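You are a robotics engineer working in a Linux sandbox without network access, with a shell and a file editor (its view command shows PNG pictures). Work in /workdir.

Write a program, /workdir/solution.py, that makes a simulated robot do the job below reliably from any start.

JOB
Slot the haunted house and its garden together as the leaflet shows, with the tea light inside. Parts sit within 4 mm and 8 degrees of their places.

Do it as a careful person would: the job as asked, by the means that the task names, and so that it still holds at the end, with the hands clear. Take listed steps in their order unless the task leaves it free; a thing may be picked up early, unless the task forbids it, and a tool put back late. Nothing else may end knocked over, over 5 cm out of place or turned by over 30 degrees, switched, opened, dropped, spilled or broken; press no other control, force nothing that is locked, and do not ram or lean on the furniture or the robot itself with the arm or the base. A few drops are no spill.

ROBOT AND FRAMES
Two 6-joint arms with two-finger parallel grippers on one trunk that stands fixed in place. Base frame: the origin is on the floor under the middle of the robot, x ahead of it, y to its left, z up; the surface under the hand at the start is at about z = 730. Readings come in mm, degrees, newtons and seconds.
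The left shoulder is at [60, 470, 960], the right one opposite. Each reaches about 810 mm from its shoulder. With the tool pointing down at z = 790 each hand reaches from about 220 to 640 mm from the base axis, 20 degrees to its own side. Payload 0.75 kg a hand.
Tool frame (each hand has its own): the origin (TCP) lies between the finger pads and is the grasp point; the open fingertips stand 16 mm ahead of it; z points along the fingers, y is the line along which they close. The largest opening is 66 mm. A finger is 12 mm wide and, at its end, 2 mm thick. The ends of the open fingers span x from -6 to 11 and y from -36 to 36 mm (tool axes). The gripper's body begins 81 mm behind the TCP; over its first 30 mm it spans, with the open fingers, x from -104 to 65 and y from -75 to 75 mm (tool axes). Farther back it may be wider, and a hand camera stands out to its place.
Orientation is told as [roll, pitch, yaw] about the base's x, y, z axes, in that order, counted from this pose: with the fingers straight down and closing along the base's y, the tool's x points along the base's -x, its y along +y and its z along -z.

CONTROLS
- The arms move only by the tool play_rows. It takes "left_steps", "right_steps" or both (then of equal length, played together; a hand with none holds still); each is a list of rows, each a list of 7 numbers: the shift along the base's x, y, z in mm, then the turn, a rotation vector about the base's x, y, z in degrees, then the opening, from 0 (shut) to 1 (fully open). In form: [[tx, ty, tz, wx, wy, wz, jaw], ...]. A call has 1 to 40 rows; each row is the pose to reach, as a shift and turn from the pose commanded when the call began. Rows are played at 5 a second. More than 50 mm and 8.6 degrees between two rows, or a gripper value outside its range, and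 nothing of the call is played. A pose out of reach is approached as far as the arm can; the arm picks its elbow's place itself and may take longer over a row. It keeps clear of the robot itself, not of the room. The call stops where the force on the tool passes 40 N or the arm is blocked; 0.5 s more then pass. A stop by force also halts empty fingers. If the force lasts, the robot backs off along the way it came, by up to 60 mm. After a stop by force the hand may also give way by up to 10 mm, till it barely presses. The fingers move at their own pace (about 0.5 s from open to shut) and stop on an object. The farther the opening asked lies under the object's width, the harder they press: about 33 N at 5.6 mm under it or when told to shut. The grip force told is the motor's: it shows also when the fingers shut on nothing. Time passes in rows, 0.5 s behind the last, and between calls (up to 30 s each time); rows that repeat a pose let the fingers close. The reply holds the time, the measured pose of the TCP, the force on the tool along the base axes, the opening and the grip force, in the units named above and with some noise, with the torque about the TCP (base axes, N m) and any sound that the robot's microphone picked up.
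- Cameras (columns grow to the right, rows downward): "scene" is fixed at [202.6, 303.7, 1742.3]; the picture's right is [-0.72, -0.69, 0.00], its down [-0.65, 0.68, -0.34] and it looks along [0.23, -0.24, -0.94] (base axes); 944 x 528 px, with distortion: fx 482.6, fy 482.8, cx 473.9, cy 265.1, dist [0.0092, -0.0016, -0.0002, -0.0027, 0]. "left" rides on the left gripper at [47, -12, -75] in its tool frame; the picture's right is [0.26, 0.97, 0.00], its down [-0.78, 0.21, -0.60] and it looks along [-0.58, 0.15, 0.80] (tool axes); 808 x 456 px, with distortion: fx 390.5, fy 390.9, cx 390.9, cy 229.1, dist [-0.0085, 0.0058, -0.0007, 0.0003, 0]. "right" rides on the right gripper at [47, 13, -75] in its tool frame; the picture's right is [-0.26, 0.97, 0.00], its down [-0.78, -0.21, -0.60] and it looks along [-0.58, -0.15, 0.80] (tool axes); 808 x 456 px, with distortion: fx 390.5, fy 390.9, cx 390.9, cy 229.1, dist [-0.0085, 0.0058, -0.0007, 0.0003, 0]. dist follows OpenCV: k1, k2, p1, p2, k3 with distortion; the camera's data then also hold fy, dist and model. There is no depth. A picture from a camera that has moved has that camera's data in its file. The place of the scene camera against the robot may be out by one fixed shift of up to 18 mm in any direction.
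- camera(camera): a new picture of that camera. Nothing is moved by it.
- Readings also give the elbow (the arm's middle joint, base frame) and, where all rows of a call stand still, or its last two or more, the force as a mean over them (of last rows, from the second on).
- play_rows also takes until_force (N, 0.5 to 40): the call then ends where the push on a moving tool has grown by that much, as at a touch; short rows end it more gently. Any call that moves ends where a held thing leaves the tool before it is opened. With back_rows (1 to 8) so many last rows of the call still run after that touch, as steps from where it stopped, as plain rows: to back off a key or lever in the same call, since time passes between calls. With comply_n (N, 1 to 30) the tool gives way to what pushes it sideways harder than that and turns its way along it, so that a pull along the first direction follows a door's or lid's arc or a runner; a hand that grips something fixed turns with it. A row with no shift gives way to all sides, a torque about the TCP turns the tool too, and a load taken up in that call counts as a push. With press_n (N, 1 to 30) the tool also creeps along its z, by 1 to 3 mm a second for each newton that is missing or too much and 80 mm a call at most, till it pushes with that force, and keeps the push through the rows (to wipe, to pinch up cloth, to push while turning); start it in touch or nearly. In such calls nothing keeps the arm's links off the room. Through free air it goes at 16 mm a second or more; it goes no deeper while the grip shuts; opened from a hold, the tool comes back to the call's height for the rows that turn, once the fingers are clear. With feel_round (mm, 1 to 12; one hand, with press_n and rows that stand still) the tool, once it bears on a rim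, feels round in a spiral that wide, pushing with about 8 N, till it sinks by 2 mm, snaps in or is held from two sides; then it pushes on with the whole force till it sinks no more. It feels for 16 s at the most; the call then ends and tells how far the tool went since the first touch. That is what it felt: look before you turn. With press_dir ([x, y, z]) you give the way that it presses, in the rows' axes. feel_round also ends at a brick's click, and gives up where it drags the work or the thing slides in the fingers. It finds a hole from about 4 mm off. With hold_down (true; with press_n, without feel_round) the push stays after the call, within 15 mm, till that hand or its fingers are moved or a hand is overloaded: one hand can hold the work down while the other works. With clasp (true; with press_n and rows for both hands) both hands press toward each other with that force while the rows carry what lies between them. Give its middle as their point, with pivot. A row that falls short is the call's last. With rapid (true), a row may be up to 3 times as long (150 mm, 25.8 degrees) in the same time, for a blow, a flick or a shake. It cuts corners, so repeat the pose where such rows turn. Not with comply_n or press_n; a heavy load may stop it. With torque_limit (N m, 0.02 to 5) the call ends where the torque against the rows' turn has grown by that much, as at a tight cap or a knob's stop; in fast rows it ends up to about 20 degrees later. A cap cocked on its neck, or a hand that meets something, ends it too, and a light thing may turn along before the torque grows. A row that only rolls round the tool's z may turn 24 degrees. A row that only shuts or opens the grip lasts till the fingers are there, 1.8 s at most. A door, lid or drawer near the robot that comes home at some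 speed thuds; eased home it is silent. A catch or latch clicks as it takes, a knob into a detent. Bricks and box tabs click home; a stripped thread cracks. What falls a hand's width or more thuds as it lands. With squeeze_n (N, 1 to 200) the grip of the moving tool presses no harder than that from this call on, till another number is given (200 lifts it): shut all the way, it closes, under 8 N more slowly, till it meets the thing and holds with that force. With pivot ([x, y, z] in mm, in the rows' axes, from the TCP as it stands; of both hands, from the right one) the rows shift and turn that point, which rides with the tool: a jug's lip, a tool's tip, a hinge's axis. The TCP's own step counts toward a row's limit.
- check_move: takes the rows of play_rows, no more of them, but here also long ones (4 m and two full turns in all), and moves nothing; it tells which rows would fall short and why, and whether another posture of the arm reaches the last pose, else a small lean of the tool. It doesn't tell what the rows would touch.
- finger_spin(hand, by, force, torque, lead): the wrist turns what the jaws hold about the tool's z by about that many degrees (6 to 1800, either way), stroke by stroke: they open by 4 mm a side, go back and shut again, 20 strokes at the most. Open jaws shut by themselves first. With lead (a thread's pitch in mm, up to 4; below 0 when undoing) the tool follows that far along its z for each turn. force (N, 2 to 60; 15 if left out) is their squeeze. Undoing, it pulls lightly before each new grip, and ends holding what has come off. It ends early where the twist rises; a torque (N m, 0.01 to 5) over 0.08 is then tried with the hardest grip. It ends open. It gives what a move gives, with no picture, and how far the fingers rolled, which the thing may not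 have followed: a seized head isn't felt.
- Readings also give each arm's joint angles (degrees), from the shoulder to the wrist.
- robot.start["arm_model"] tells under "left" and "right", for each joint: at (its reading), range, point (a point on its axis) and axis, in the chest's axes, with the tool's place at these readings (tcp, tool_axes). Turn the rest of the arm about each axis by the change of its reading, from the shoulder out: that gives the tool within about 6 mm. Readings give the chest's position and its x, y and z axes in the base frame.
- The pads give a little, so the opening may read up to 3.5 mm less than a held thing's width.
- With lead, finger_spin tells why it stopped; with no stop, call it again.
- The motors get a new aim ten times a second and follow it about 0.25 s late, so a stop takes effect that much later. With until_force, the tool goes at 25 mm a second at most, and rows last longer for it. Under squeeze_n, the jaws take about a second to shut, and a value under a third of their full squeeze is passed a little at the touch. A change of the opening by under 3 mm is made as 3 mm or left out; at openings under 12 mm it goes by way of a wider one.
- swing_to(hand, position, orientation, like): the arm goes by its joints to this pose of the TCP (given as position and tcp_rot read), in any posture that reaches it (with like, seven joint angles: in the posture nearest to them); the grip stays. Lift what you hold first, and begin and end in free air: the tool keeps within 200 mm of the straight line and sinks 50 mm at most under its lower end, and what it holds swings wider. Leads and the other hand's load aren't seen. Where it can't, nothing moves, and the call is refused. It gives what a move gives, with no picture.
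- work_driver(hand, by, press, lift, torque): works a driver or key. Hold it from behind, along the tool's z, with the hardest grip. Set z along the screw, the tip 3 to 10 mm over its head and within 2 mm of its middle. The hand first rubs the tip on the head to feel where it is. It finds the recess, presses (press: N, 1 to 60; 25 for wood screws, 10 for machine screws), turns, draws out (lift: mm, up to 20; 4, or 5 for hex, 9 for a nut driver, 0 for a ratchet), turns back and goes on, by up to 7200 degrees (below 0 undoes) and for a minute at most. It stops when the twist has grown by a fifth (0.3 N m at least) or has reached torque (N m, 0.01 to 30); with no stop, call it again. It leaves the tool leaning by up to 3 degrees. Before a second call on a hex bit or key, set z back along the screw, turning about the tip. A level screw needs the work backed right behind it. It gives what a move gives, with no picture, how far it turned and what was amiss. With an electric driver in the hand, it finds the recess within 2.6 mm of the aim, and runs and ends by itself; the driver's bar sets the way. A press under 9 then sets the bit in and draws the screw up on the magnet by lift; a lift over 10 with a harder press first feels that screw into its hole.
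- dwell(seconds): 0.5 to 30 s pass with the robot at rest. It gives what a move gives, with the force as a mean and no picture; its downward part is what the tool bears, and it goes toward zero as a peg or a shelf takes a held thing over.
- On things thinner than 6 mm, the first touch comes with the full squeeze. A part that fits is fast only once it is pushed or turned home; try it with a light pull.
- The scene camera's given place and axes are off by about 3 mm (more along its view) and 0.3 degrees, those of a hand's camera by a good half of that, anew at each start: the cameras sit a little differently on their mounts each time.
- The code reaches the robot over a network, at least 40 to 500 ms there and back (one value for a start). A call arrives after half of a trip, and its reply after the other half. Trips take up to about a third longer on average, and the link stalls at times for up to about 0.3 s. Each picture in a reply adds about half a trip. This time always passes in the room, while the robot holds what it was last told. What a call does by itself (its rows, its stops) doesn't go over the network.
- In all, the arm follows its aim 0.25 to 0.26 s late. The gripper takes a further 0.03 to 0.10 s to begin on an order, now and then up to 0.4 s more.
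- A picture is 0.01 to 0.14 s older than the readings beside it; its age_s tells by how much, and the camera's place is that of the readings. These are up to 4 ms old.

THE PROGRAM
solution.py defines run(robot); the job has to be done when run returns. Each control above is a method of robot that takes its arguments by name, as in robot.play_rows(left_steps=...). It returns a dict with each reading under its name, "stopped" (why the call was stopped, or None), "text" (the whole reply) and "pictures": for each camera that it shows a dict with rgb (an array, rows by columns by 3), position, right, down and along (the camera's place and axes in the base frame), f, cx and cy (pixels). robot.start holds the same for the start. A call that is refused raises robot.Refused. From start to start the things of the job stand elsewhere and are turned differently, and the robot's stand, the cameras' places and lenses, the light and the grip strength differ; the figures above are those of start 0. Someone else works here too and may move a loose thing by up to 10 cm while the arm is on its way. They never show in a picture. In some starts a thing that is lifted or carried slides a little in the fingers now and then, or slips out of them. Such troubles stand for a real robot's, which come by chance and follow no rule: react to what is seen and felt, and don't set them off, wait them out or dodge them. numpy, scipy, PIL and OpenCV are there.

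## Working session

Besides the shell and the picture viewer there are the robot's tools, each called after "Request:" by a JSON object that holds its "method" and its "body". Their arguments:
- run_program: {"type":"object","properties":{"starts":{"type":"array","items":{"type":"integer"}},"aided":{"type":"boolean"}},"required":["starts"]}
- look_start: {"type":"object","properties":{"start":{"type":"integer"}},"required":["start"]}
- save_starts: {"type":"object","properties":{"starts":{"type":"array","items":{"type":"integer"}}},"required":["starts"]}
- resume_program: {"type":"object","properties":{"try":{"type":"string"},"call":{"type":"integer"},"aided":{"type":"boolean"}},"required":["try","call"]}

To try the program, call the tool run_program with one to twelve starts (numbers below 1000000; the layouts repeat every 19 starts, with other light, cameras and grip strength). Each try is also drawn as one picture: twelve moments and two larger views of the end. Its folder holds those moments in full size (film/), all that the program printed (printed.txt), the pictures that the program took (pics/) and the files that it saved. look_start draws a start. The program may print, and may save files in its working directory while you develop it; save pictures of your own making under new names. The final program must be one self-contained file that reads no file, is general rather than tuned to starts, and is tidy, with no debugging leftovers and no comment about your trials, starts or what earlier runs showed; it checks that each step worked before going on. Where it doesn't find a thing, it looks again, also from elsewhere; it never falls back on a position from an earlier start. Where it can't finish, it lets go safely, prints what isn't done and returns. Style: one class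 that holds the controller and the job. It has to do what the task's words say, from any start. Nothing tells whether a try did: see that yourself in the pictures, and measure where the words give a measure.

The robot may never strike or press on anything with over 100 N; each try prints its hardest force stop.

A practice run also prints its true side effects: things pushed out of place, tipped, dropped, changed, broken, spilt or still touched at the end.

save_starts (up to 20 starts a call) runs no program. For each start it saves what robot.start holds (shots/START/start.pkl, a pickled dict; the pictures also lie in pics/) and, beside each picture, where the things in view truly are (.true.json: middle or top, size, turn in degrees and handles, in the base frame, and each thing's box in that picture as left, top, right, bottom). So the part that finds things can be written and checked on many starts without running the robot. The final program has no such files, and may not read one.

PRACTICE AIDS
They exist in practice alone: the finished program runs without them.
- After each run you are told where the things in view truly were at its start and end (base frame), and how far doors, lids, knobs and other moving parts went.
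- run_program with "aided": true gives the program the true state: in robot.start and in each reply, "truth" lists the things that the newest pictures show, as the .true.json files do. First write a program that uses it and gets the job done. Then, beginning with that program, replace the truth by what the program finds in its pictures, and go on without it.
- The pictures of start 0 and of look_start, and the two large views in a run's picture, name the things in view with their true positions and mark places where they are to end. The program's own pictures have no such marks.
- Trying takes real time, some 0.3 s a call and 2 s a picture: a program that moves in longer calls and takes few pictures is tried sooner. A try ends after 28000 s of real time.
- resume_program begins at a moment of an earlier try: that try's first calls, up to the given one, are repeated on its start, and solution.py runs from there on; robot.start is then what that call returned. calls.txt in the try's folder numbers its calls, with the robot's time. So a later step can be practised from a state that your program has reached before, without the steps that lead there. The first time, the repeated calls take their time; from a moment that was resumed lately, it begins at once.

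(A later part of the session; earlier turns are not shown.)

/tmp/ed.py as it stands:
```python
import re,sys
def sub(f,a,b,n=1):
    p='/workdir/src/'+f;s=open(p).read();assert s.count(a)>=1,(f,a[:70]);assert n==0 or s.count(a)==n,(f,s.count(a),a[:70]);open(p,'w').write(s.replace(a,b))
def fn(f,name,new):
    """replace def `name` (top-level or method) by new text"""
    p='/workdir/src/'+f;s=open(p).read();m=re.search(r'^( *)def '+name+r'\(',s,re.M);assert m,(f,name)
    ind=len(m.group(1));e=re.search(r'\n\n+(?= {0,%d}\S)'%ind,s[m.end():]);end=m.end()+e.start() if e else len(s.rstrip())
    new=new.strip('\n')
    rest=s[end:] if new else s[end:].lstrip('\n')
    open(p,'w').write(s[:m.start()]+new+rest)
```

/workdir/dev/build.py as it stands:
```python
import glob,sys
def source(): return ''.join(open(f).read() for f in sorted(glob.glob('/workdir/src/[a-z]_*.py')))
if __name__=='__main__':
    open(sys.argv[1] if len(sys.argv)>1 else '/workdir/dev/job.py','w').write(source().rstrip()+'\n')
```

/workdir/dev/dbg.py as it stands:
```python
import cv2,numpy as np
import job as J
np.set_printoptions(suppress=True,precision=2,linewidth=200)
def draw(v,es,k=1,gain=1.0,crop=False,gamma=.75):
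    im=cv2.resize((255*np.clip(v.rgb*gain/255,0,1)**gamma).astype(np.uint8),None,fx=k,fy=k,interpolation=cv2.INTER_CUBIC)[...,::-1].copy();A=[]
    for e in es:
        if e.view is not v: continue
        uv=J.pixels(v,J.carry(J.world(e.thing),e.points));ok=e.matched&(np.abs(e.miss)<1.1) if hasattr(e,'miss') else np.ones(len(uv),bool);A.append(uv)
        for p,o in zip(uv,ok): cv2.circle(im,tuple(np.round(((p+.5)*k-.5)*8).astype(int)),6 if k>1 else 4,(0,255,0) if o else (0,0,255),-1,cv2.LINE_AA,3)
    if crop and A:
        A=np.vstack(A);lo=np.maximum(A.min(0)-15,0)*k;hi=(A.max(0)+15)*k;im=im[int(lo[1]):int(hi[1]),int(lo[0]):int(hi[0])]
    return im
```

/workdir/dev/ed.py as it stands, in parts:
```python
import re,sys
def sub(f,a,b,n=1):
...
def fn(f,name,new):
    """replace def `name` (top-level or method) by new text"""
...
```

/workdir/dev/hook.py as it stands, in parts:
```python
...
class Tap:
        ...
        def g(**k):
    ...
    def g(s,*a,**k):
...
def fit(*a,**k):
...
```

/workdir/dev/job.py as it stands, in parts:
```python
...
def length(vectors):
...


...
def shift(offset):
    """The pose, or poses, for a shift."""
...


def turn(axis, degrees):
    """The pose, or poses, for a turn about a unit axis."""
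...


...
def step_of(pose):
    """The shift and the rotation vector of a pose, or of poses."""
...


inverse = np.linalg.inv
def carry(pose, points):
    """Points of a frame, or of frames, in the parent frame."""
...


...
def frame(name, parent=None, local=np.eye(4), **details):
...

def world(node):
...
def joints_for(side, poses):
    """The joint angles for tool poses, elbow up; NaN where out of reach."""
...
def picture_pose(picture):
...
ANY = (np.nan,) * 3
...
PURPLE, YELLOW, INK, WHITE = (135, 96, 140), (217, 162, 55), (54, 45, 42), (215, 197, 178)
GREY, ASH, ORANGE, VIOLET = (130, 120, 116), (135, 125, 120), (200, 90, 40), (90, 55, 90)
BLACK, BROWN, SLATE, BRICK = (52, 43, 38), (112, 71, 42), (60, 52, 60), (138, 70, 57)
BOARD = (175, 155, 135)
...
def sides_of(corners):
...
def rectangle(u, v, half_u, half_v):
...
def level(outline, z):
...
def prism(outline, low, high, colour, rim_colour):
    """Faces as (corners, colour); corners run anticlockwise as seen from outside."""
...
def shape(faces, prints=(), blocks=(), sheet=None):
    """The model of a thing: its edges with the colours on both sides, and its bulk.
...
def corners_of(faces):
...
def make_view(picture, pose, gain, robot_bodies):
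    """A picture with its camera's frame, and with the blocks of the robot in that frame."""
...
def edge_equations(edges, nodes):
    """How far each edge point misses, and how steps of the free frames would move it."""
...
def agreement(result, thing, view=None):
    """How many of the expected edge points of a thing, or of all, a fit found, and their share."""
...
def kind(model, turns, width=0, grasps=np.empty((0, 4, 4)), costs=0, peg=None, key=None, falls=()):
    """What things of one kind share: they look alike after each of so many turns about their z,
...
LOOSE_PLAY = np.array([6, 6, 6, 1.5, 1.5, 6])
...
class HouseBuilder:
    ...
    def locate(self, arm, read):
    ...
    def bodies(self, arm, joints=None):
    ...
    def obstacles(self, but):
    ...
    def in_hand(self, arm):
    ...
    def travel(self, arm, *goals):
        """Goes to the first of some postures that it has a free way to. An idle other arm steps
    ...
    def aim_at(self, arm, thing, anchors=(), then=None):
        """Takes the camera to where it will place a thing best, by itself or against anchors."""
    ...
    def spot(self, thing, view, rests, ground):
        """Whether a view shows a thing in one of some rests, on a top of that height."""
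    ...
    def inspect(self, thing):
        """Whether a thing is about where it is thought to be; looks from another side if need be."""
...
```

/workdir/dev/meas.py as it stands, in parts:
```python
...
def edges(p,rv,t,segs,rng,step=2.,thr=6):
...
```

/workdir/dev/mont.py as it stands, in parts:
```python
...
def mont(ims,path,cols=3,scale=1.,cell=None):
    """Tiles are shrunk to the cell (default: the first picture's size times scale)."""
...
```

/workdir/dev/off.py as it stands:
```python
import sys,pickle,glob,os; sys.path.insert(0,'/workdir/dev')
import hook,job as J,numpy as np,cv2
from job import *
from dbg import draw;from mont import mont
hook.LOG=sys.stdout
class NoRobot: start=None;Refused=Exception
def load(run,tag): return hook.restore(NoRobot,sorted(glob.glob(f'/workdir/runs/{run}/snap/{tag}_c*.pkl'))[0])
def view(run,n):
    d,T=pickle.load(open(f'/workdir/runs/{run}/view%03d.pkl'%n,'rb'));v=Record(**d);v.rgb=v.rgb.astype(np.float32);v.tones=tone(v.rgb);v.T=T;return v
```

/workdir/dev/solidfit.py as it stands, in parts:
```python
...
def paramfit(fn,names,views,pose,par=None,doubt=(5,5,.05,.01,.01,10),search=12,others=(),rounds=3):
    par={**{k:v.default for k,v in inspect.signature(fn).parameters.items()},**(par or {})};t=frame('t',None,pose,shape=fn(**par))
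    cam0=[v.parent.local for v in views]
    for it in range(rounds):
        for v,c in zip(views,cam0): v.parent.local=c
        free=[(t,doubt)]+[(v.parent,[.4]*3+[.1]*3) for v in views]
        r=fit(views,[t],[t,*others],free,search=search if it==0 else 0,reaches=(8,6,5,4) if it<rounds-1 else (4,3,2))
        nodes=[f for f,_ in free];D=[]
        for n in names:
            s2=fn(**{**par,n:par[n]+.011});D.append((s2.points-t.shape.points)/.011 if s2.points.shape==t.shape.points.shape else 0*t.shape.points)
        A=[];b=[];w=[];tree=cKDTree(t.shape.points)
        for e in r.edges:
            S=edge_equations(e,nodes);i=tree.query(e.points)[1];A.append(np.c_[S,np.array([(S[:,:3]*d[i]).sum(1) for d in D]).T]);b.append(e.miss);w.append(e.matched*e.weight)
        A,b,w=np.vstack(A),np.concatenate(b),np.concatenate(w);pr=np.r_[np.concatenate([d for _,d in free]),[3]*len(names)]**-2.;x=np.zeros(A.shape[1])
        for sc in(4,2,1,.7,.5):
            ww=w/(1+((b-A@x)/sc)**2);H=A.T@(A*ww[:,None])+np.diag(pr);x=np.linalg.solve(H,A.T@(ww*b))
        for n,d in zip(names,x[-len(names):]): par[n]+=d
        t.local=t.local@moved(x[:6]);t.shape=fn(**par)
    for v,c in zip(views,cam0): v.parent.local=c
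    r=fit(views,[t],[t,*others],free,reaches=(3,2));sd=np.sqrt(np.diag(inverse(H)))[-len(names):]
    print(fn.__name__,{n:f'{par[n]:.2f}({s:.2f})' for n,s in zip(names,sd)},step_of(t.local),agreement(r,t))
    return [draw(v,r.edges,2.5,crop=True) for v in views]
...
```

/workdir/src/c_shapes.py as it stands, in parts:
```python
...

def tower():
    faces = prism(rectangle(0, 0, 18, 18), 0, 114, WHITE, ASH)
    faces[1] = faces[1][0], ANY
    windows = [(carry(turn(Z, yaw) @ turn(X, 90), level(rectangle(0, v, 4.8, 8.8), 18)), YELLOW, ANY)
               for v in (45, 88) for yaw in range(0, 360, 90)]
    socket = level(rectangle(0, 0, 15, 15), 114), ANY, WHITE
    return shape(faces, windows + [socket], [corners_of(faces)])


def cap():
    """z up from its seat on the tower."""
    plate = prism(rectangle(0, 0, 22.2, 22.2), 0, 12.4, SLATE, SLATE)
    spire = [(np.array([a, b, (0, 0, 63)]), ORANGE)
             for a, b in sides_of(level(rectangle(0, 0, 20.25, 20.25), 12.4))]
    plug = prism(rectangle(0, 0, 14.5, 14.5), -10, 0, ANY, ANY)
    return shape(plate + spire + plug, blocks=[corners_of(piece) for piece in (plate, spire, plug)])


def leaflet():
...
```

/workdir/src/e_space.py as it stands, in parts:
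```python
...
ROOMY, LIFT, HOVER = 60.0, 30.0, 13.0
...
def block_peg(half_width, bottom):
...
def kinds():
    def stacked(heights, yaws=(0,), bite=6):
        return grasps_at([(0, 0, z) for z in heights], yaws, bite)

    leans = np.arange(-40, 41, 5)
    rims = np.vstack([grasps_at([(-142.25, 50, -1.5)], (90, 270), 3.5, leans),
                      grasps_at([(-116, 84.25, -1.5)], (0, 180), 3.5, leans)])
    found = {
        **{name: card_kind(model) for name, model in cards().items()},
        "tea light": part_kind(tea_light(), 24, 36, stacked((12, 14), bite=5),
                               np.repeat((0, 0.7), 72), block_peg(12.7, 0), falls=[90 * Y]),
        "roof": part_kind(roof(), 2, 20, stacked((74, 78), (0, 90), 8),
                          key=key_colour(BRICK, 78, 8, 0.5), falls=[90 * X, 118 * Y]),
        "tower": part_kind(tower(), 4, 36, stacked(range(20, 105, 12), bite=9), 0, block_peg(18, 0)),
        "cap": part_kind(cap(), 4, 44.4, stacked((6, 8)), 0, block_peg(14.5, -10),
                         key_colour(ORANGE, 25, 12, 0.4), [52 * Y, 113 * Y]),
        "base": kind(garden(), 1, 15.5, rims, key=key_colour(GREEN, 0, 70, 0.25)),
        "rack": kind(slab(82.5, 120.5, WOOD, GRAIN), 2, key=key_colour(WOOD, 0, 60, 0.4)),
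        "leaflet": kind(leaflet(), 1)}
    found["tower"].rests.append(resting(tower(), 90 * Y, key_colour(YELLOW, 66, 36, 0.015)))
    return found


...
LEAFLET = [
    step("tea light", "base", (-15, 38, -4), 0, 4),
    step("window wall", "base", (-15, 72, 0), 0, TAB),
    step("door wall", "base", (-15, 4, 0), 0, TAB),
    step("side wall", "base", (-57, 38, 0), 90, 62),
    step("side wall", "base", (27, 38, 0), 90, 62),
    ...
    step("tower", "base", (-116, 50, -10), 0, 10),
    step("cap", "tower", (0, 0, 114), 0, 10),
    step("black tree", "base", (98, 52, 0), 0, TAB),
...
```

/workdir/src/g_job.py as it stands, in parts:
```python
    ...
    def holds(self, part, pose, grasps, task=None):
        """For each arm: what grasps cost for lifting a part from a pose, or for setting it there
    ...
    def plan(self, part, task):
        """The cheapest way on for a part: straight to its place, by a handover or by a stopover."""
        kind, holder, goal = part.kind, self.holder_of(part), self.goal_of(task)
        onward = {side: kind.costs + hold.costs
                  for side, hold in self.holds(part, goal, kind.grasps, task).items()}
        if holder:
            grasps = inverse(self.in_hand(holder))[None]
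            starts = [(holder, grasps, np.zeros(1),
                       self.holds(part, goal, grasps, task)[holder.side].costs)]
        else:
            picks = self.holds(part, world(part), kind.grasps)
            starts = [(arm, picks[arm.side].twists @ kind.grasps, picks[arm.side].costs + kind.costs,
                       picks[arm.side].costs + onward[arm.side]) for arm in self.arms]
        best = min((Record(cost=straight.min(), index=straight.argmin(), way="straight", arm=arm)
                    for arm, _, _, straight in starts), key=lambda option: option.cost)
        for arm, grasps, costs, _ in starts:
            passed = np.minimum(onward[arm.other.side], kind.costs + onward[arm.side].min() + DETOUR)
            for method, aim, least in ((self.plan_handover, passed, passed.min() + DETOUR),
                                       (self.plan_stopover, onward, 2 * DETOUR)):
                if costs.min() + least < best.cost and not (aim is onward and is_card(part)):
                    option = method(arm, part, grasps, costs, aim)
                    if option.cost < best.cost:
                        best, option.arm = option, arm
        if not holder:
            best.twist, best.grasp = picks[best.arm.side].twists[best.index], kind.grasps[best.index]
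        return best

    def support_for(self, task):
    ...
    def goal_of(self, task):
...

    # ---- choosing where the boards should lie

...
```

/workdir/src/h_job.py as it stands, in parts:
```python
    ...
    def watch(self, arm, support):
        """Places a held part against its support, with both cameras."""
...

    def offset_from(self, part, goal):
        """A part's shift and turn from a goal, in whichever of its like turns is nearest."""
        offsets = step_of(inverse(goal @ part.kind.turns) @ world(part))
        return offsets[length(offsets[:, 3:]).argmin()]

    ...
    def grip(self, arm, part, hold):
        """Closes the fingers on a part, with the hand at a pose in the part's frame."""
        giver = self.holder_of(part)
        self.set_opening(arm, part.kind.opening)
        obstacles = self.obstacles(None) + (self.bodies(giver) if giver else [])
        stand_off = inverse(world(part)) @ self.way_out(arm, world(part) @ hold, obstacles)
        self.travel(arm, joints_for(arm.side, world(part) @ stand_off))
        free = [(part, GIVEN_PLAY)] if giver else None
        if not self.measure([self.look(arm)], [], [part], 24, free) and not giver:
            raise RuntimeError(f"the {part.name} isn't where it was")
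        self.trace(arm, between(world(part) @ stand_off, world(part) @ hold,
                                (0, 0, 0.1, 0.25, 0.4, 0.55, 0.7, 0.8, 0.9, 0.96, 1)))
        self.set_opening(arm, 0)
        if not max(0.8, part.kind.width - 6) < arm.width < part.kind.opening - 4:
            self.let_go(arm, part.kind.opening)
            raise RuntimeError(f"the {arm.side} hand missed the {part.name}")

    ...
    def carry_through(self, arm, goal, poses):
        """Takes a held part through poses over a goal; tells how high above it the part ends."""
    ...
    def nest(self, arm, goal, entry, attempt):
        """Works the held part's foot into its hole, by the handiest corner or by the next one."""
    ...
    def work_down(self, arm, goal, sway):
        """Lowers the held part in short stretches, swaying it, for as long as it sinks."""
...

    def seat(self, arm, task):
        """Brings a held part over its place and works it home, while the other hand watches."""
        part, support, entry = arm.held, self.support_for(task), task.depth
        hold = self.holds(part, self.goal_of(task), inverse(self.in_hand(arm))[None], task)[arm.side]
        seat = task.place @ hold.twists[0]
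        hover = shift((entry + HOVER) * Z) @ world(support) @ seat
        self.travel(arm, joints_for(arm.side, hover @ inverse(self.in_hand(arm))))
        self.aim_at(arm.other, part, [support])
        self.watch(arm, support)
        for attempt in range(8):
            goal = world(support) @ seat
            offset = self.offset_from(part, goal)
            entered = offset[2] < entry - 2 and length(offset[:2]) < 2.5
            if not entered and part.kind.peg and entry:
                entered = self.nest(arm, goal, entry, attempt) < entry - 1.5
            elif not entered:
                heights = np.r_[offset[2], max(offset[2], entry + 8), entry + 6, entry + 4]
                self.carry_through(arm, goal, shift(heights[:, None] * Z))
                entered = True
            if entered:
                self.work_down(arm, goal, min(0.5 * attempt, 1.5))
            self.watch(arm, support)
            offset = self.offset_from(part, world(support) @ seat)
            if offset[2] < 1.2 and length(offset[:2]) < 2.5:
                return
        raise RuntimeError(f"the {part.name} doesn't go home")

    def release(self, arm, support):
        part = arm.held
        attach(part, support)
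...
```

View /workdir/pics/g.png

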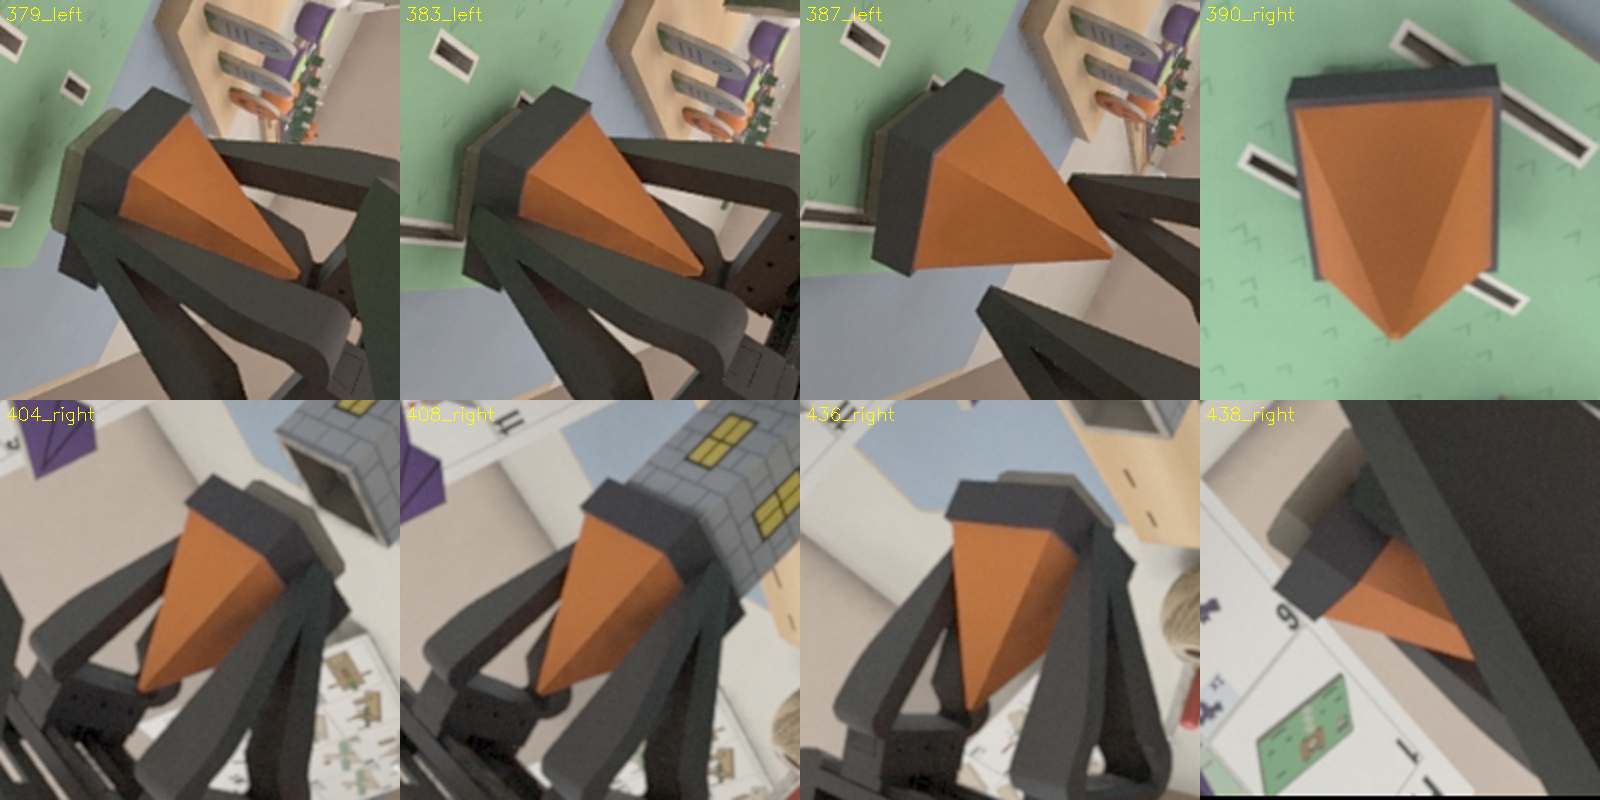

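```bash
cd /workdir && cat > dev/pfit.py <<'E'
import sys; sys.path.insert(0,'/workdir/dev')
from off import *
import json,inspect
from scipy.spatial import cKDTree
hook.log=lambda *a:None
def picview(b,run,name):
    p=json.load(open(f'/workdir/runs/{run}/pics/{name}.json'));p['rgb']=cv2.imread(f'/workdir/runs/{run}/pics/{name}.png')[...,::-1].copy()
    arm=b.arms['right' in name];b.locate(arm,picture_pose(p)@inverse(arm.read_mount))
    v=make_view(p,world(arm.hand)@arm.mount,arm.gain,[]);v.side=arm.side;return v
def paramfit(fn,names,items,rounds=4):
    par={k:v.default for k,v in inspect.signature(fn).parameters.items()}
    T=[frame('t',None,pose,shape=fn(**par)) for v,pose in items]
    for it in range(rounds):
        sh=fn(**par);D=[]
        for n in names:
            for d in(.011,-.011,.003):
                s2=fn(**{**par,n:par[n]+d})
                if s2.points.shape==sh.points.shape: break
            D.append((s2.points-sh.points)/d)
        H=np.eye(len(names))/9;g=np.zeros(len(names));tree=cKDTree(sh.points);R=[]
        for t,(v,_) in zip(T,items):
            t.shape=sh;r=fit([v],[t],[t],[(t,LOOSE_PLAY*(1,1,1,2,2,1))],20 if it==0 else 0,(6,5,4,3));R.append(r)
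            e=r.edges[0];S=edge_equations(e,[t]);i=tree.query(e.points)[1];B=np.array([(S[:,:3]*d[i]).sum(1) for d in D]).T
            w=e.matched*e.weight/(1+(e.miss/(2 if it<2 else 1))**2);P=inverse(S.T@(S*w[:,None])+np.diag(1/LOOSE_PLAY**2))
            C=S.T@(B*w[:,None]);H+=B.T@(B*w[:,None])-C.T@P@C;g+=B.T@(w*e.miss)-C.T@P@(S.T@(w*e.miss))
        x=np.linalg.solve(H,g)
        if it<rounds-1:
            for n,d in zip(names,x): par[n]+=d
    print(fn.__name__,{n:f'{par[n]:.2f}({s:.2f})' for n,s in zip(names,np.sqrt(np.diag(inverse(H))))})
    for t,r in zip(T,R): print(step_of(t.local).round(1),agreement(r,t))
    return [draw(v,r.edges,2.5,crop=True) for (v,_),r in zip(items,R)]
E
cat > /tmp/a.py <<'E'
import sys; sys.path.insert(0,'/workdir/dev')
from pfit import *
run='021_start3';b=load(run,'t08');g={t.name:t for t in b.things}
def capm(t=11.8,pw=19.3,h=59,tip=.8,gw=14.5,gd=8.,w=21.):
    plate = prism(rectangle(0, 0, w, w), 0, t, SLATE, SLATE)
    lo,hi=level(rectangle(0, 0, pw, pw), t),level(rectangle(0,0,tip,tip),h)
    spire=[(np.array([a,b_,d,c]),ORANGE) for (a,b_),(c,d) in zip(sides_of(lo),sides_of(hi))]
    plug = prism(rectangle(0, 0, gw, gw), -gd, 0, BOARD, BOARD)
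    return shape(plate + spire + plug, blocks=[corners_of(piece) for piece in (plate, spire, plug)])
def tow(a=45.,c=88.,wu=4.8,wv=8.8,sock=15.,H=114.):
    faces = prism(rectangle(0, 0, 18, 18), 0, H, WHITE, ASH)
    faces[1] = faces[1][0], ANY
    windows = [(carry(turn(Z, yaw) @ turn(X, 90), level(rectangle(0, v, wu, wv), 18)), YELLOW, ANY)
               for v in (a, c) for yaw in range(0, 360, 90)]
    socket = level(rectangle(0, 0, sock, sock), H), ANY, WHITE
    return shape(faces, windows + [socket], [corners_of(faces)])
C0=world(g['cap']);T1=world(g['tower']);b0=load('019_start3','t07');T0=world([t for t in b0.things if t.name=='tower'][0])
P=lambda n:picview(b,run,n)
lawn=T1@shift((-113,-213,114-94))@turn(Z,35)
ims=paramfit(capm,['t','pw','h','gw','gd'],[(P('366_right'),C0),(P('371_right'),C0),(P('387_left'),lawn),(P('383_left'),lawn),(P('379_left'),shift((0,0,14))@lawn),(P('390_right'),lawn),(P('397_left'),lawn),(P('404_right'),T1@shift(136*Z)),(P('408_right'),T1@shift(115*Z)),(P('407_left'),T1@shift(115*Z))],6)
ims+=paramfit(tow,['a','c','wu','wv','sock'],[(P('314_right'),T0),(P('319_right'),T0),(P('364_right'),T1),(P('404_right'),T1),(P('438_right'),T1),(P('445_right'),T1)],6)
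mont(ims,'/workdir/pics/g.png',6,.7)
E
python3 /tmp/a.py
```

```text
Traceback (most recent call last):
  File "/tmp/a.py", line 20, in <module>
    ims=paramfit(capm,['t','pw','h','gw','gd'],[(P('366_right'),C0),(P('371_right'),C0),(P('387_left'),lawn),(P('383_left'),lawn),(P('379_left'),shift((0,0,14))@lawn),(P('390_right'),lawn),(P('397_left'),lawn),(P('404_right'),T1@shift(136*Z)),(P('408_right'),T1@shift(115*Z)),(P('407_left'),T1@shift(115*Z))],6)
  File "/workdir/dev/pfit.py", line 23, in paramfit
    e=r.edges[0];S=edge_equations(e,[t]);i=tree.query(e.points)[1];B=np.array([(S[:,:3]*d[i]).sum(1) for d in D]).T
      ~~~~~~~^^^
IndexError: list index out of range
```

View /workdir/pics/g.png

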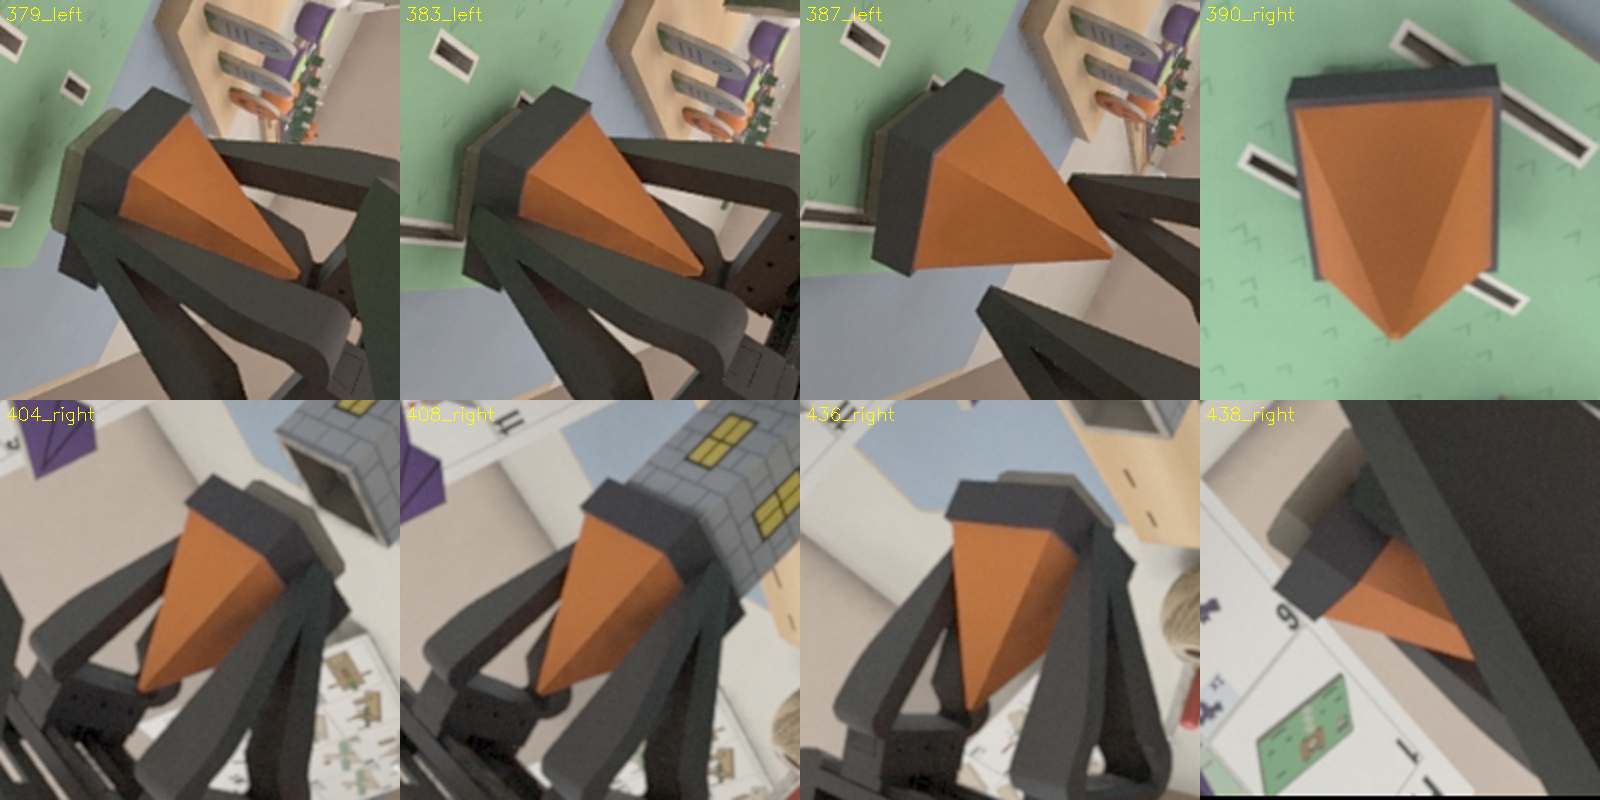

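```bash
cd /workdir && python3 - <<'E'
s=open('/tmp/a.py').read()
s=s.replace("lawn=T1@shift((-113,-213,114-94))@turn(Z,35)","print(b.spot(g['cap'],P('390_right'),g['cap'].kind.rests,751));lawn=world(g['cap']);print(step_of(lawn))")
s=s.replace("def paramfit","def paramfit")
open('/tmp/a.py','w').write(s)
s=open('/workdir/dev/pfit.py').read()
s=s.replace("            e=r.edges[0];","            if not r.edges: continue\n            e=r.edges[0];")
open('/workdir/dev/pfit.py','w').write(s)
E
python3 /tmp/a.py
```

```text
Traceback (most recent call last):
  File "/tmp/a.py", line 19, in <module>
    print(b.spot(g['cap'],P('390_right'),g['cap'].kind.rests,751));lawn=world(g['cap']);print(step_of(lawn))
          ~~~~~~^^^^^^^^^^^^^^^^^^^^^^^^^^^^^^^^^^^^^^^^^^^^^^^^^
  File "/workdir/dev/job.py", line 1512, in spot
    if self.recognise(thing, [view], tiles, self.yaws(thing, span, pose), key) > 0.52:
       ~~~~~~~~~~~~~~^^^^^^^^^^^^^^^^^^^^^^^^^^^^^^^^^^^^^^^^^^^^^^^^^^^^^^^^^
  File "/workdir/dev/hook.py", line 39, in g
    if after: after(s,r,*a,**k)
              ~~~~~^^^^^^^^^^^^
  File "/workdir/dev/hook.py", line 62, in <lambda>
    wrap('recognise',lambda s,r,t,views,*a,**k: r>.25 and log('R',t.name,[v.n for v in views],'%.2f'%r,J.step_of(J.world(t)).round(1)))
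                                                                          ^^^
AttributeError: 'types.SimpleNamespace' object has no attribute 'n'
```

View /workdir/pics/g.png

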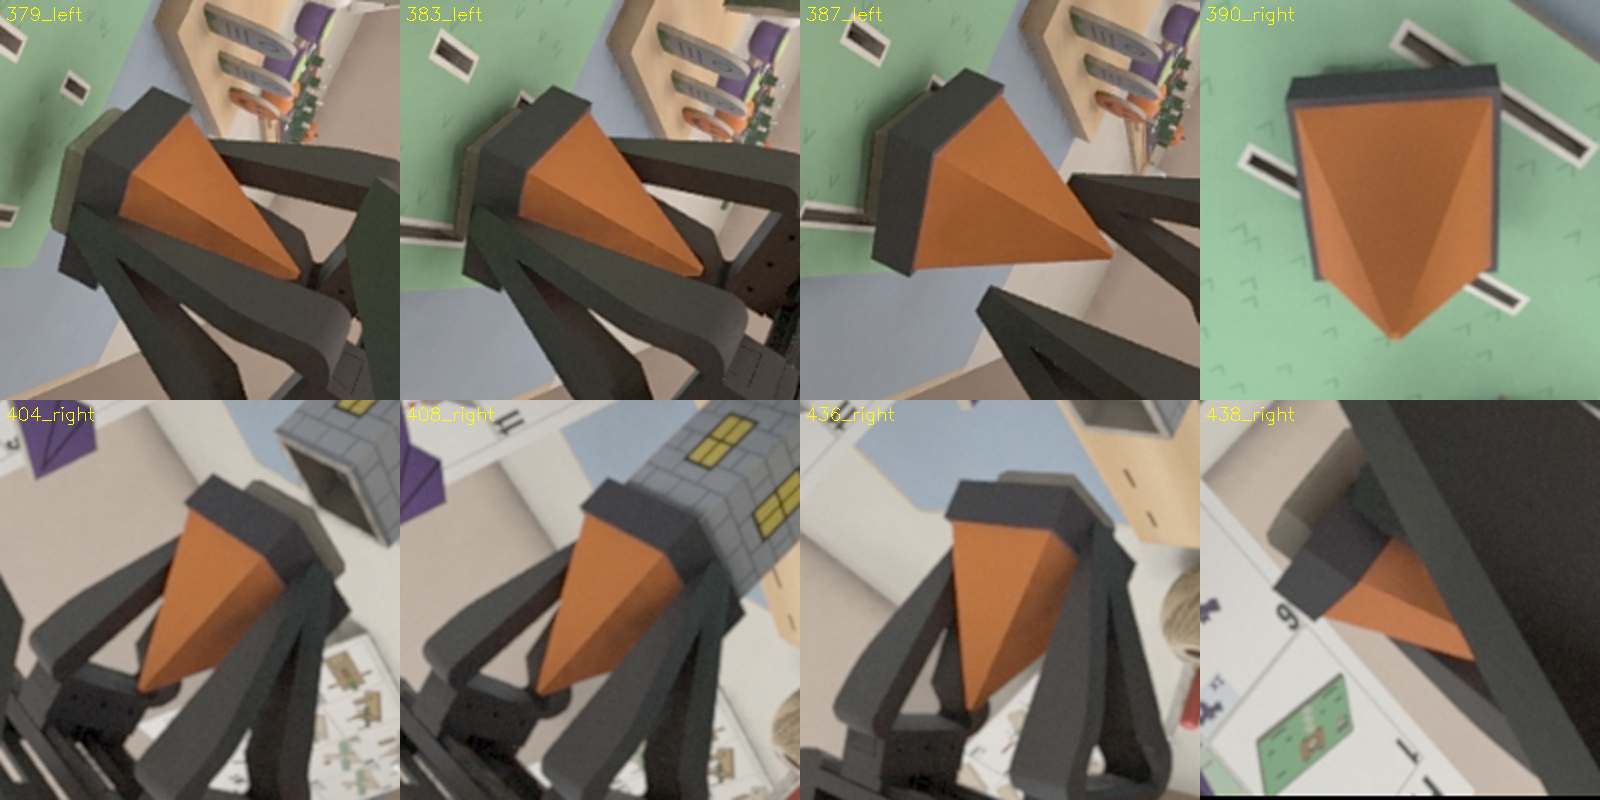

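```bash
cd /workdir && sed -i 's/v.side=arm.side;return v/v.side=arm.side;v.n=name;return v/' dev/pfit.py && python3 /tmp/a.py
```

```text
True
[404.62 -34.33 755.9   -0.24   1.76  39.37]
capm {'t': '12.58(0.09)', 'pw': '19.19(0.04)', 'h': '60.09(0.17)', 'gw': '14.17(0.24)', 'gd': '6.76(0.19)'}
[ 346.7 -338.8  749.3   -0.8    0.9   32.5] (105, 0.813953488372093)
[ 348.8 -345.1  749.3    0.1    1.3   32.5] (101, 0.7266187050359713)
[403.4 -29.  760.5  -0.    0.5  39.6] (116, 0.7785234899328859)
[403.2 -30.4 760.3   1.8   0.4  38.9] (86, 0.5771812080536913)
[404.8 -34.4 774.9   0.5  -0.4  38.1] (97, 0.6510067114093959)
[401.6 -36.4 763.2   0.2   0.2  39.5] (140, 0.8974358974358975)
[400.9 -32.8 763.6  -0.1   1.   39.2] (117, 0.841726618705036)
[499.  181.  878.3   0.1  -0.1 -84.8] (83, 0.5533333333333333)
[500.2 180.  857.6   0.1  -0.9 -84.5] (65, 0.436241610738255)
[503.6 185.5 853.5  -0.4   0.7 -86.6] (93, 0.7209302325581395)
tow {'a': '45.39(0.20)', 'c': '87.70(0.11)', 'wu': '4.54(0.05)', 'wv': '9.01(0.08)', 'sock': '14.89(0.06)'}
[ 361.5 -445.   726.9    0.7    0.2   54.4] (242, 0.7756410256410257)
[ 358.5 -443.1  727.8    1.6   -0.3   54.7] (92, 0.6133333333333333)
[502.8 183.9 740.1   0.   -0.1 -86.1] (227, 0.7591973244147158)
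[504.7 185.3 740.6  -0.1  -0.  -86.6] (195, 0.6770833333333334)
[505.2 185.5 742.4  -5.5   6.1 -86.8] (240, 0.7692307692307693)
[503.6 184.4 743.2  -6.4   6.3 -86.6] (207, 0.6634615384615384)
```

View /workdir/pics/g.png

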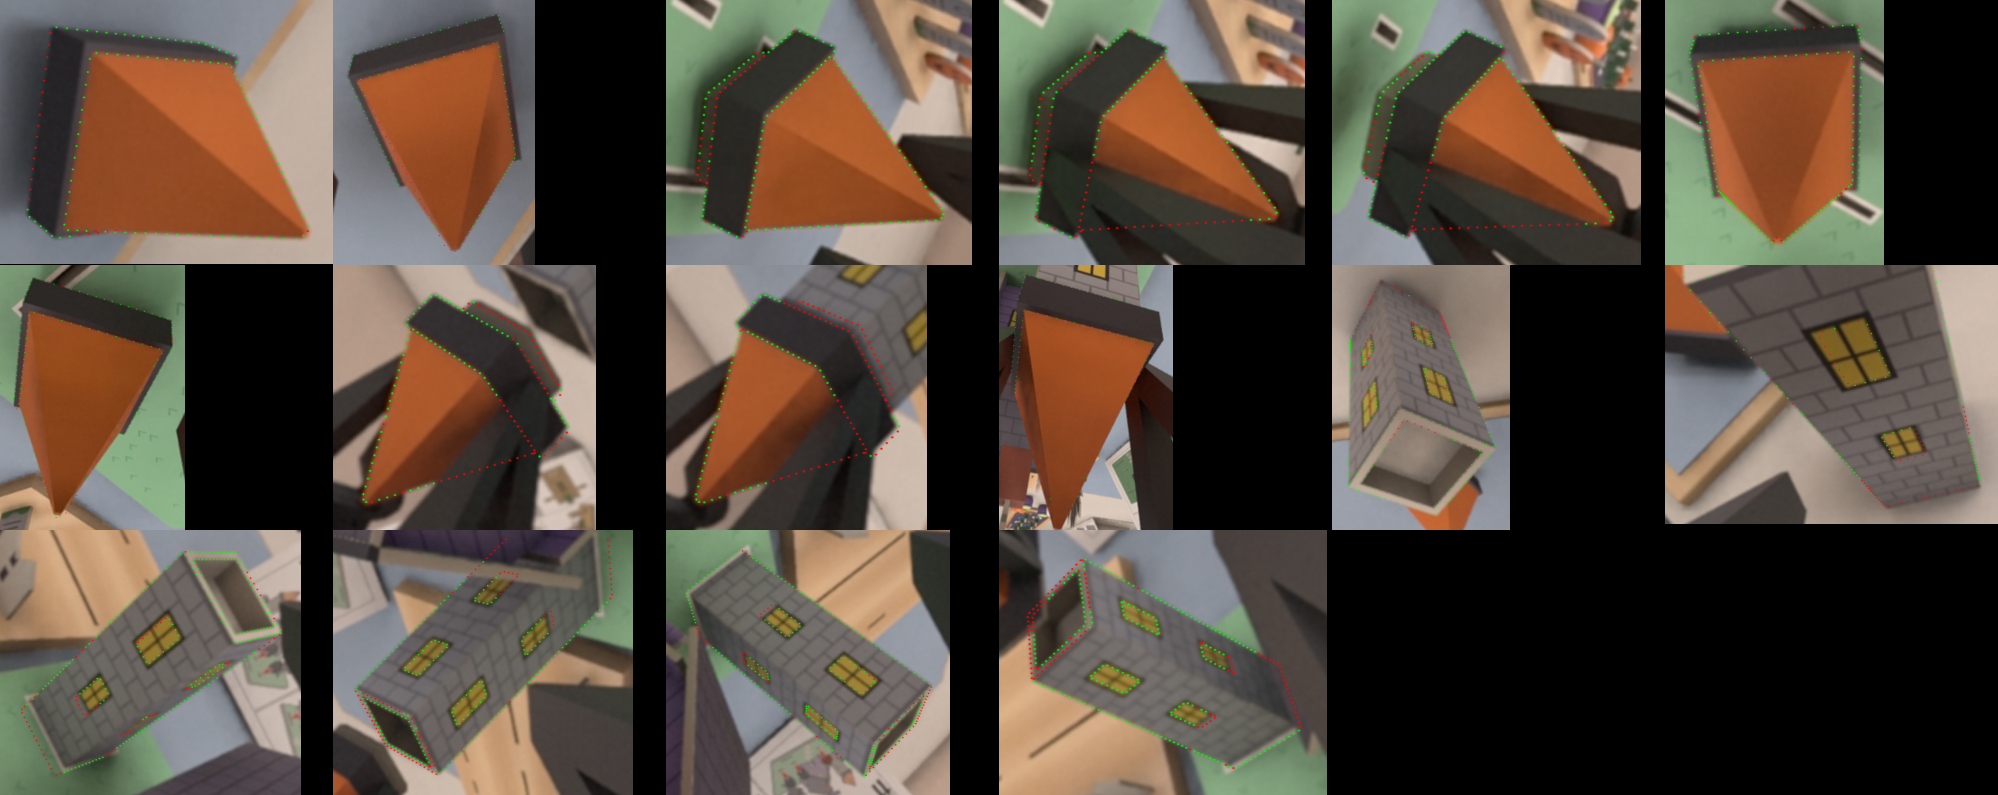

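```bash
cd /workdir && python3 - <<'E'
s=open('/tmp/a.py').read()
i=s.index('ims=paramfit')
s=s[:i]+'''
base=b.base;V=[P(n) for n in('387_left','390_right','397_left')]
for v in V:
    r=fit([v],[base],[t for t in b.things if t.name!='cap'],[(v,OTHER_VIEW_PLAY)],12);print(agreement(r,base))
for k in (.97,1,1.03,1.06):
    t=frame('t',None,lawn@shift(4*Z),shape=capm(12.58*k,19.19*k,60.09*k,.8,14.17,6.76,21*k))
    r=fit(V,[t],[t],[(t,LOOSE_PLAY)],10,(6,5,4,3,2));print(k,step_of(inverse(world(base))@t.local).round(2),[agreement(r,t,v) for v in V],np.mean(np.concatenate([np.minimum(np.abs(e.miss[e.matched]),2) for e in r.edges])).round(3))
def tow(a=45.,c=88.,wu=4.6,wv=9.,au=4.2,av=6.,sock=15.,H=114.):
    faces = prism(rectangle(0, 0, 18, 18), 0, H, WHITE, ASH)
    faces[1] = faces[1][0], ANY
    windows = [(carry(turn(Z, yaw) @ turn(X, 90), level(rectangle(0, *v), 18)), YELLOW, ANY)
               for v in ((a,au,av), (c,wu,wv)) for yaw in range(0, 360, 90)]
    socket = level(rectangle(0, 0, sock, sock), H), ANY, WHITE
    return shape(faces, windows + [socket], [corners_of(faces)])
T2=T1@turn(X,-7)
ims=paramfit(tow,['a','c','wu','wv','au','av','sock'],[(P('314_right'),T0),(P('319_right'),T0),(P('364_right'),T1),(P('404_right'),T1),(P('438_right'),T2),(P('445_right'),T2)],6)
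mont(ims,'/workdir/pics/g.png',6,.7)
'''
open('/tmp/a.py','w').write(s)
E
python3 /tmp/a.py
```

```text
True
[404.62 -34.33 755.9   -0.24   1.76  39.37]
(244, 0.5951219512195122)
(425, 0.434560327198364)
(136, 0.37362637362637363)
0.97 [ 99.49 -61.06   9.12  -3.36   2.66 126.08] [(31, 0.21379310344827587), (67, 0.44370860927152317), (38, 0.2835820895522388)] 0.476
1 [ 97.62 -61.36   9.32  -2.54   1.55 126.04] [(65, 0.436241610738255), (72, 0.46153846153846156), (60, 0.4316546762589928)] 0.558
1.03 [ 97.47 -60.18   9.03  -0.32   0.41 126.22] [(116, 0.7682119205298014), (143, 0.89937106918239), (93, 0.6940298507462687)] 0.391
1.06 [ 97.73 -59.35   8.49  -0.19   0.63 126.25] [(91, 0.5909090909090909), (85, 0.5182926829268293), (95, 0.6506849315068494)] 0.574
tow {'a': '47.25(0.17)', 'c': '87.65(0.11)', 'wu': '4.94(0.05)', 'wv': '9.08(0.08)', 'au': '4.06(0.07)', 'av': '6.89(0.13)', 'sock': '14.91(0.06)'}
[ 361.5 -445.2  726.9    0.6    0.2   54.4] (252, 0.8289473684210527)
[ 358.9 -444.8  729.8    1.6   -0.4   51. ] (105, 0.7342657342657343)
[503.2 184.1 740.    0.1  -0.2 -86.4] (237, 0.8116438356164384)
[504.8 185.4 740.6  -0.1  -0.  -86.4] (202, 0.7214285714285714)
[505.1 185.5 742.4  -5.6   6.1 -87. ] (242, 0.7960526315789473)
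[503.6 184.5 743.1  -6.4   6.3 -86.6] (218, 0.7171052631578947)
```

```bash
cd /workdir/dev && cat > /tmp/e.py <<'E'
import sys; sys.path.insert(0,'/workdir/dev')
from ed import *
fn('c_shapes.py','tower','''
def tower():
    faces = prism(rectangle(0, 0, 18, 18), 0, 114, WHITE, ASH)
    faces[1] = faces[1][0], ANY
    windows = [(carry(turn(Z, yaw) @ turn(X, 90), level(pane, 18)), YELLOW, ANY)
               for pane in (rectangle(0, 47.2, 4, 6.9), rectangle(0, 87.7, 4.9, 9))
               for yaw in range(0, 360, 90)]
    socket = level(rectangle(0, 0, 15, 15), 114), ANY, WHITE
    return shape(faces, windows + [socket], [corners_of(faces)])
''')
fn('c_shapes.py','cap','''
def cap():
    """z up from its seat on the tower."""
    plate = prism(rectangle(0, 0, 21.6, 21.6), 0, 13, SLATE, SLATE)
    spire = [(np.array([a, b, (0, 0, 64)]), ORANGE)
             for a, b in sides_of(level(rectangle(0, 0, 19.8, 19.8), 13))]
    plug = prism(rectangle(0, 0, 14.5, 14.5), -9, 0, ANY, ANY)
    return shape(plate + spire + plug, blocks=[corners_of(piece) for piece in (plate, spire, plug)])
''')
sub('e_space.py','cap(), 4, 44.4, stacked((6, 8)), 0, block_peg(14.5, -10)','cap(), 4, 43.2, stacked((6, 8)), 0, block_peg(13, -9)')
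sub('e_space.py','(0, 0, 114), 0, 10)','(0, 0, 114), 0, 9)')
sub('g_job.py','''    # ---- choosing where the boards''','''    def ideal_of(self, task):
        """A task's goal if all beneath it stood just as the leaflet shows."""
        beneath = [other for other in LEAFLET if other.name == task.on]
        return (self.ideal_of(beneath[0]) if beneath else world(self.base)) @ task.place

    # ---- choosing where the boards''')
H='h_job.py'
fn(H,'offset_from','''
    def like_turn(self, part, goal):
        """Of a goal's turns in which a part looks alike, the one nearest to the part's."""
        goals = goal @ part.kind.turns
        return goals[length(step_of(inverse(goals) @ world(part))[:, 3:]).argmin()]

    def offset_from(self, part, goal):
        return step_of(inverse(self.like_turn(part, goal)) @ world(part))
''')
fn(H,'seat','''
    def seat(self, arm, task):
        """Brings a held part over its place and works it home, while the other hand watches."""
        part, support, entry = arm.held, self.support_for(task), task.depth
        hold = self.holds(part, self.goal_of(task), inverse(self.in_hand(arm))[None], task)[arm.side]
        seat = task.place @ hold.twists[0]
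        hover = shift((entry + HOVER) * Z) @ world(support) @ seat
        self.travel(arm, joints_for(arm.side, hover @ inverse(self.in_hand(arm))))
        self.aim_at(arm.other, part, [support])
        self.watch(arm, support)
        for attempt in range(6):
            goal = world(support) @ seat
            before = self.offset_from(part, goal)
            entered = before[2] < entry - 2 and length(before[:2]) < 2.5
            if not entered and part.kind.peg and entry:
                entered = self.nest(arm, goal, entry, attempt) < entry - 1.5
            elif not entered:
                heights = np.r_[before[2], max(before[2], entry + 8), entry + 6, entry + 4]
                self.carry_through(arm, goal, shift(heights[:, None] * Z))
                entered = True
            if entered:
                self.work_down(arm, self.like_turn(part, self.ideal_of(task)), min(attempt / 2, 1.5))
            self.watch(arm, support)
            offset = self.offset_from(part, world(support) @ seat)
            at_rest = abs(offset[2] - before[2]) < 0.8
            if offset[2] < (2.2 if at_rest else 1.2) and length(offset[:2]) < 2.5:
                return
        raise RuntimeError(f"the {part.name} doesn't go home")
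''')
sub(H,'''        obstacles = self.obstacles(None) + (self.bodies(giver) if giver else [])
''','''        obstacles = self.obstacles(None) + (self.bodies(giver) if giver else [])
''')
E
python3 /tmp/e.py; python3 build.py; grep -n "hand_over\|UNREACH\|PLAN\|M6[1-7]" ../runs/021_start3/trace.txt | head -12 | cut -c1-150; grep "f r" ../runs/021_start3/trace.txt | sed -n 5,6p | cut -c1-200
```

```text
28:   675 c270     M61 ok [94] 239/0.77 | tower 239/0.77 [-0.2  2.7  0.2  0.4 -0.3 -0. ]
30:   675 c270   PLAN tower right handover 9.1 tcp [ 7.  0. 47.] lean 50
34:   700 c274     M62 ok [95] 81/0.55 | tower 81/0.55 [-1.4  2.3  2.7  0.6 -0.9 -3.3]
37:   710 c277   > hand_over right
44:   724 c281     M63 ok [96] 218/0.89 | tower 218/0.89 [-2.1 -0.1 -2.6  0.6 -0.9  3.2]
46:   725 c282     UNREACH left [66. nan nan nan nan nan] -99.0
48:   725 c282    ! hand_over the left arm finds no free way
57:   735 c289     M64 ok [97] 230/0.85 | tower 230/0.85 [ 0.9  1.   1.1  0.1 -0.1 -0.3]
62:   740 c291      M65 ok [98] 925/0.93 | base 688/0.99 [-0.4  0.4 -0.1  0.2 -0.1  0. ]
63:   740 c291   PLAN tower right handover 8.0 
64:   740 c291   > hand_over right
69:   757 c296     M66 ok [99] 208/0.87 | tower 208/0.87 [-1.8  0.5 -0.1 -0.2  0.2 -0.5]
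   720 c279    f r 22 miss [ 0.1  1.8 -1.5] [ 0.15  0.44 -0.52 -0.43  0.27  0.53] q [ 48  15  84  36  40 103] F [1.4, 0.1, -2.6] w 35.3
   730 c286    f r 2 miss [ 0.  -0.8 -0.6] [-0.01 -0.02 -0.   -0.37  0.19  0.38] q [ 48  15  83  35  40 103] F [0.5, 0.7, -2.7] w 35.3
```

```bash
cd /workdir/dev && cat > /tmp/e.py <<'E'
import sys; sys.path.insert(0,'/workdir/dev')
from ed import *
sub('g_job.py','''            starts = [(arm, picks[arm.side].twists @ kind.grasps, picks[arm.side].costs + kind.costs,
''','''            starts = [(arm, kind.grasps, picks[arm.side].costs + kind.costs,
''')
E
python3 /tmp/e.py; python3 build.py; cd ..
```

```text
(no output)
```

Request:
{"method": "resume_program", "body": {"try": "019_start3", "call": 267}}

```text
start 3: the program ran to its end; ended at 1511 s after 324 calls; force stops 0; side effects: none; picture: runs/022_start3/film.png
truly, at the start (base frame, mm): garden base middle [485.0, 45.0, 745.0], turned -90.0 degrees; door wall middle [615.0, 280.0, 804.0], turned -90.0 degrees; window wall middle [615.0, 407.0, 804.0], turned -90.0 degrees; side wall middle [550.0, 280.0, 772.0], turned -90.0 degrees; side wall middle [550.0, 407.0, 772.0], turned -90.0 degrees; black tree middle [615.0, -190.0, 797.0], turned -90.0 degrees; brown tree middle [616.0, -305.0, 792.0], turned -90.0 degrees; card ghost middle [550.0, -190.0, 775.0], turned -90.0 degrees; card pumpkin middle [490.0, -315.0, 767.0], turned -90.0 degrees; gravestone middle [490.0, -170.0, 768.0], turned -90.0 degrees; gravestone middle [490.0, -240.0, 768.0], turned -90.0 degrees; fence middle [490.0, 280.0, 763.0], turned -90.0 degrees; fence middle [490.0, 407.0, 763.0], turned -90.0 degrees; card bat middle [550.0, -290.0, 763.0], turned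 -90.0 degrees; tea light middle [316.0, 29.0, 756.0], turned -157.0 degrees; roof middle [354.0, 316.0, 781.0], turned 103.0 degrees
truly, at the end (base frame, mm): garden base middle [456.0, 66.0, 745.0], turned -87.0 degrees; door wall middle [459.0, 81.0, 804.0], turned -87.0 degrees; window wall middle [527.0, 85.0, 804.0], turned -87.0 degrees; side wall middle [495.0, 41.0, 782.0], turned 3.0 degrees; side wall middle [491.0, 125.0, 782.0], turned 3.0 degrees; black tree middle [514.0, -30.0, 797.0], turned -87.0 degrees; brown tree middle [514.0, -30.0, 802.0], turned -177.0 degrees; card ghost middle [412.0, 181.0, 775.0], turned -87.0 degrees; card pumpkin middle [415.0, 126.0, 767.0], turned -87.0 degrees; gravestone middle [425.0, -52.0, 768.0], turned -87.0 degrees; gravestone middle [421.0, 8.0, 768.0], turned -87.0 degrees; fence middle [379.0, -24.0, 763.0], turned -87.0 degrees; fence middle [369.0, 156.0, 763.0], turned 93.0 degrees; card bat middle [493.0, 82.0, 903.0], turned -87.0 degrees; roof middle [493.0, 83.0, 849.0], turned -87.0 degrees; tower middle [500.0, 184.0, 798.0], turned -87.0 degrees
17 set 1511.2 cpu 109
```

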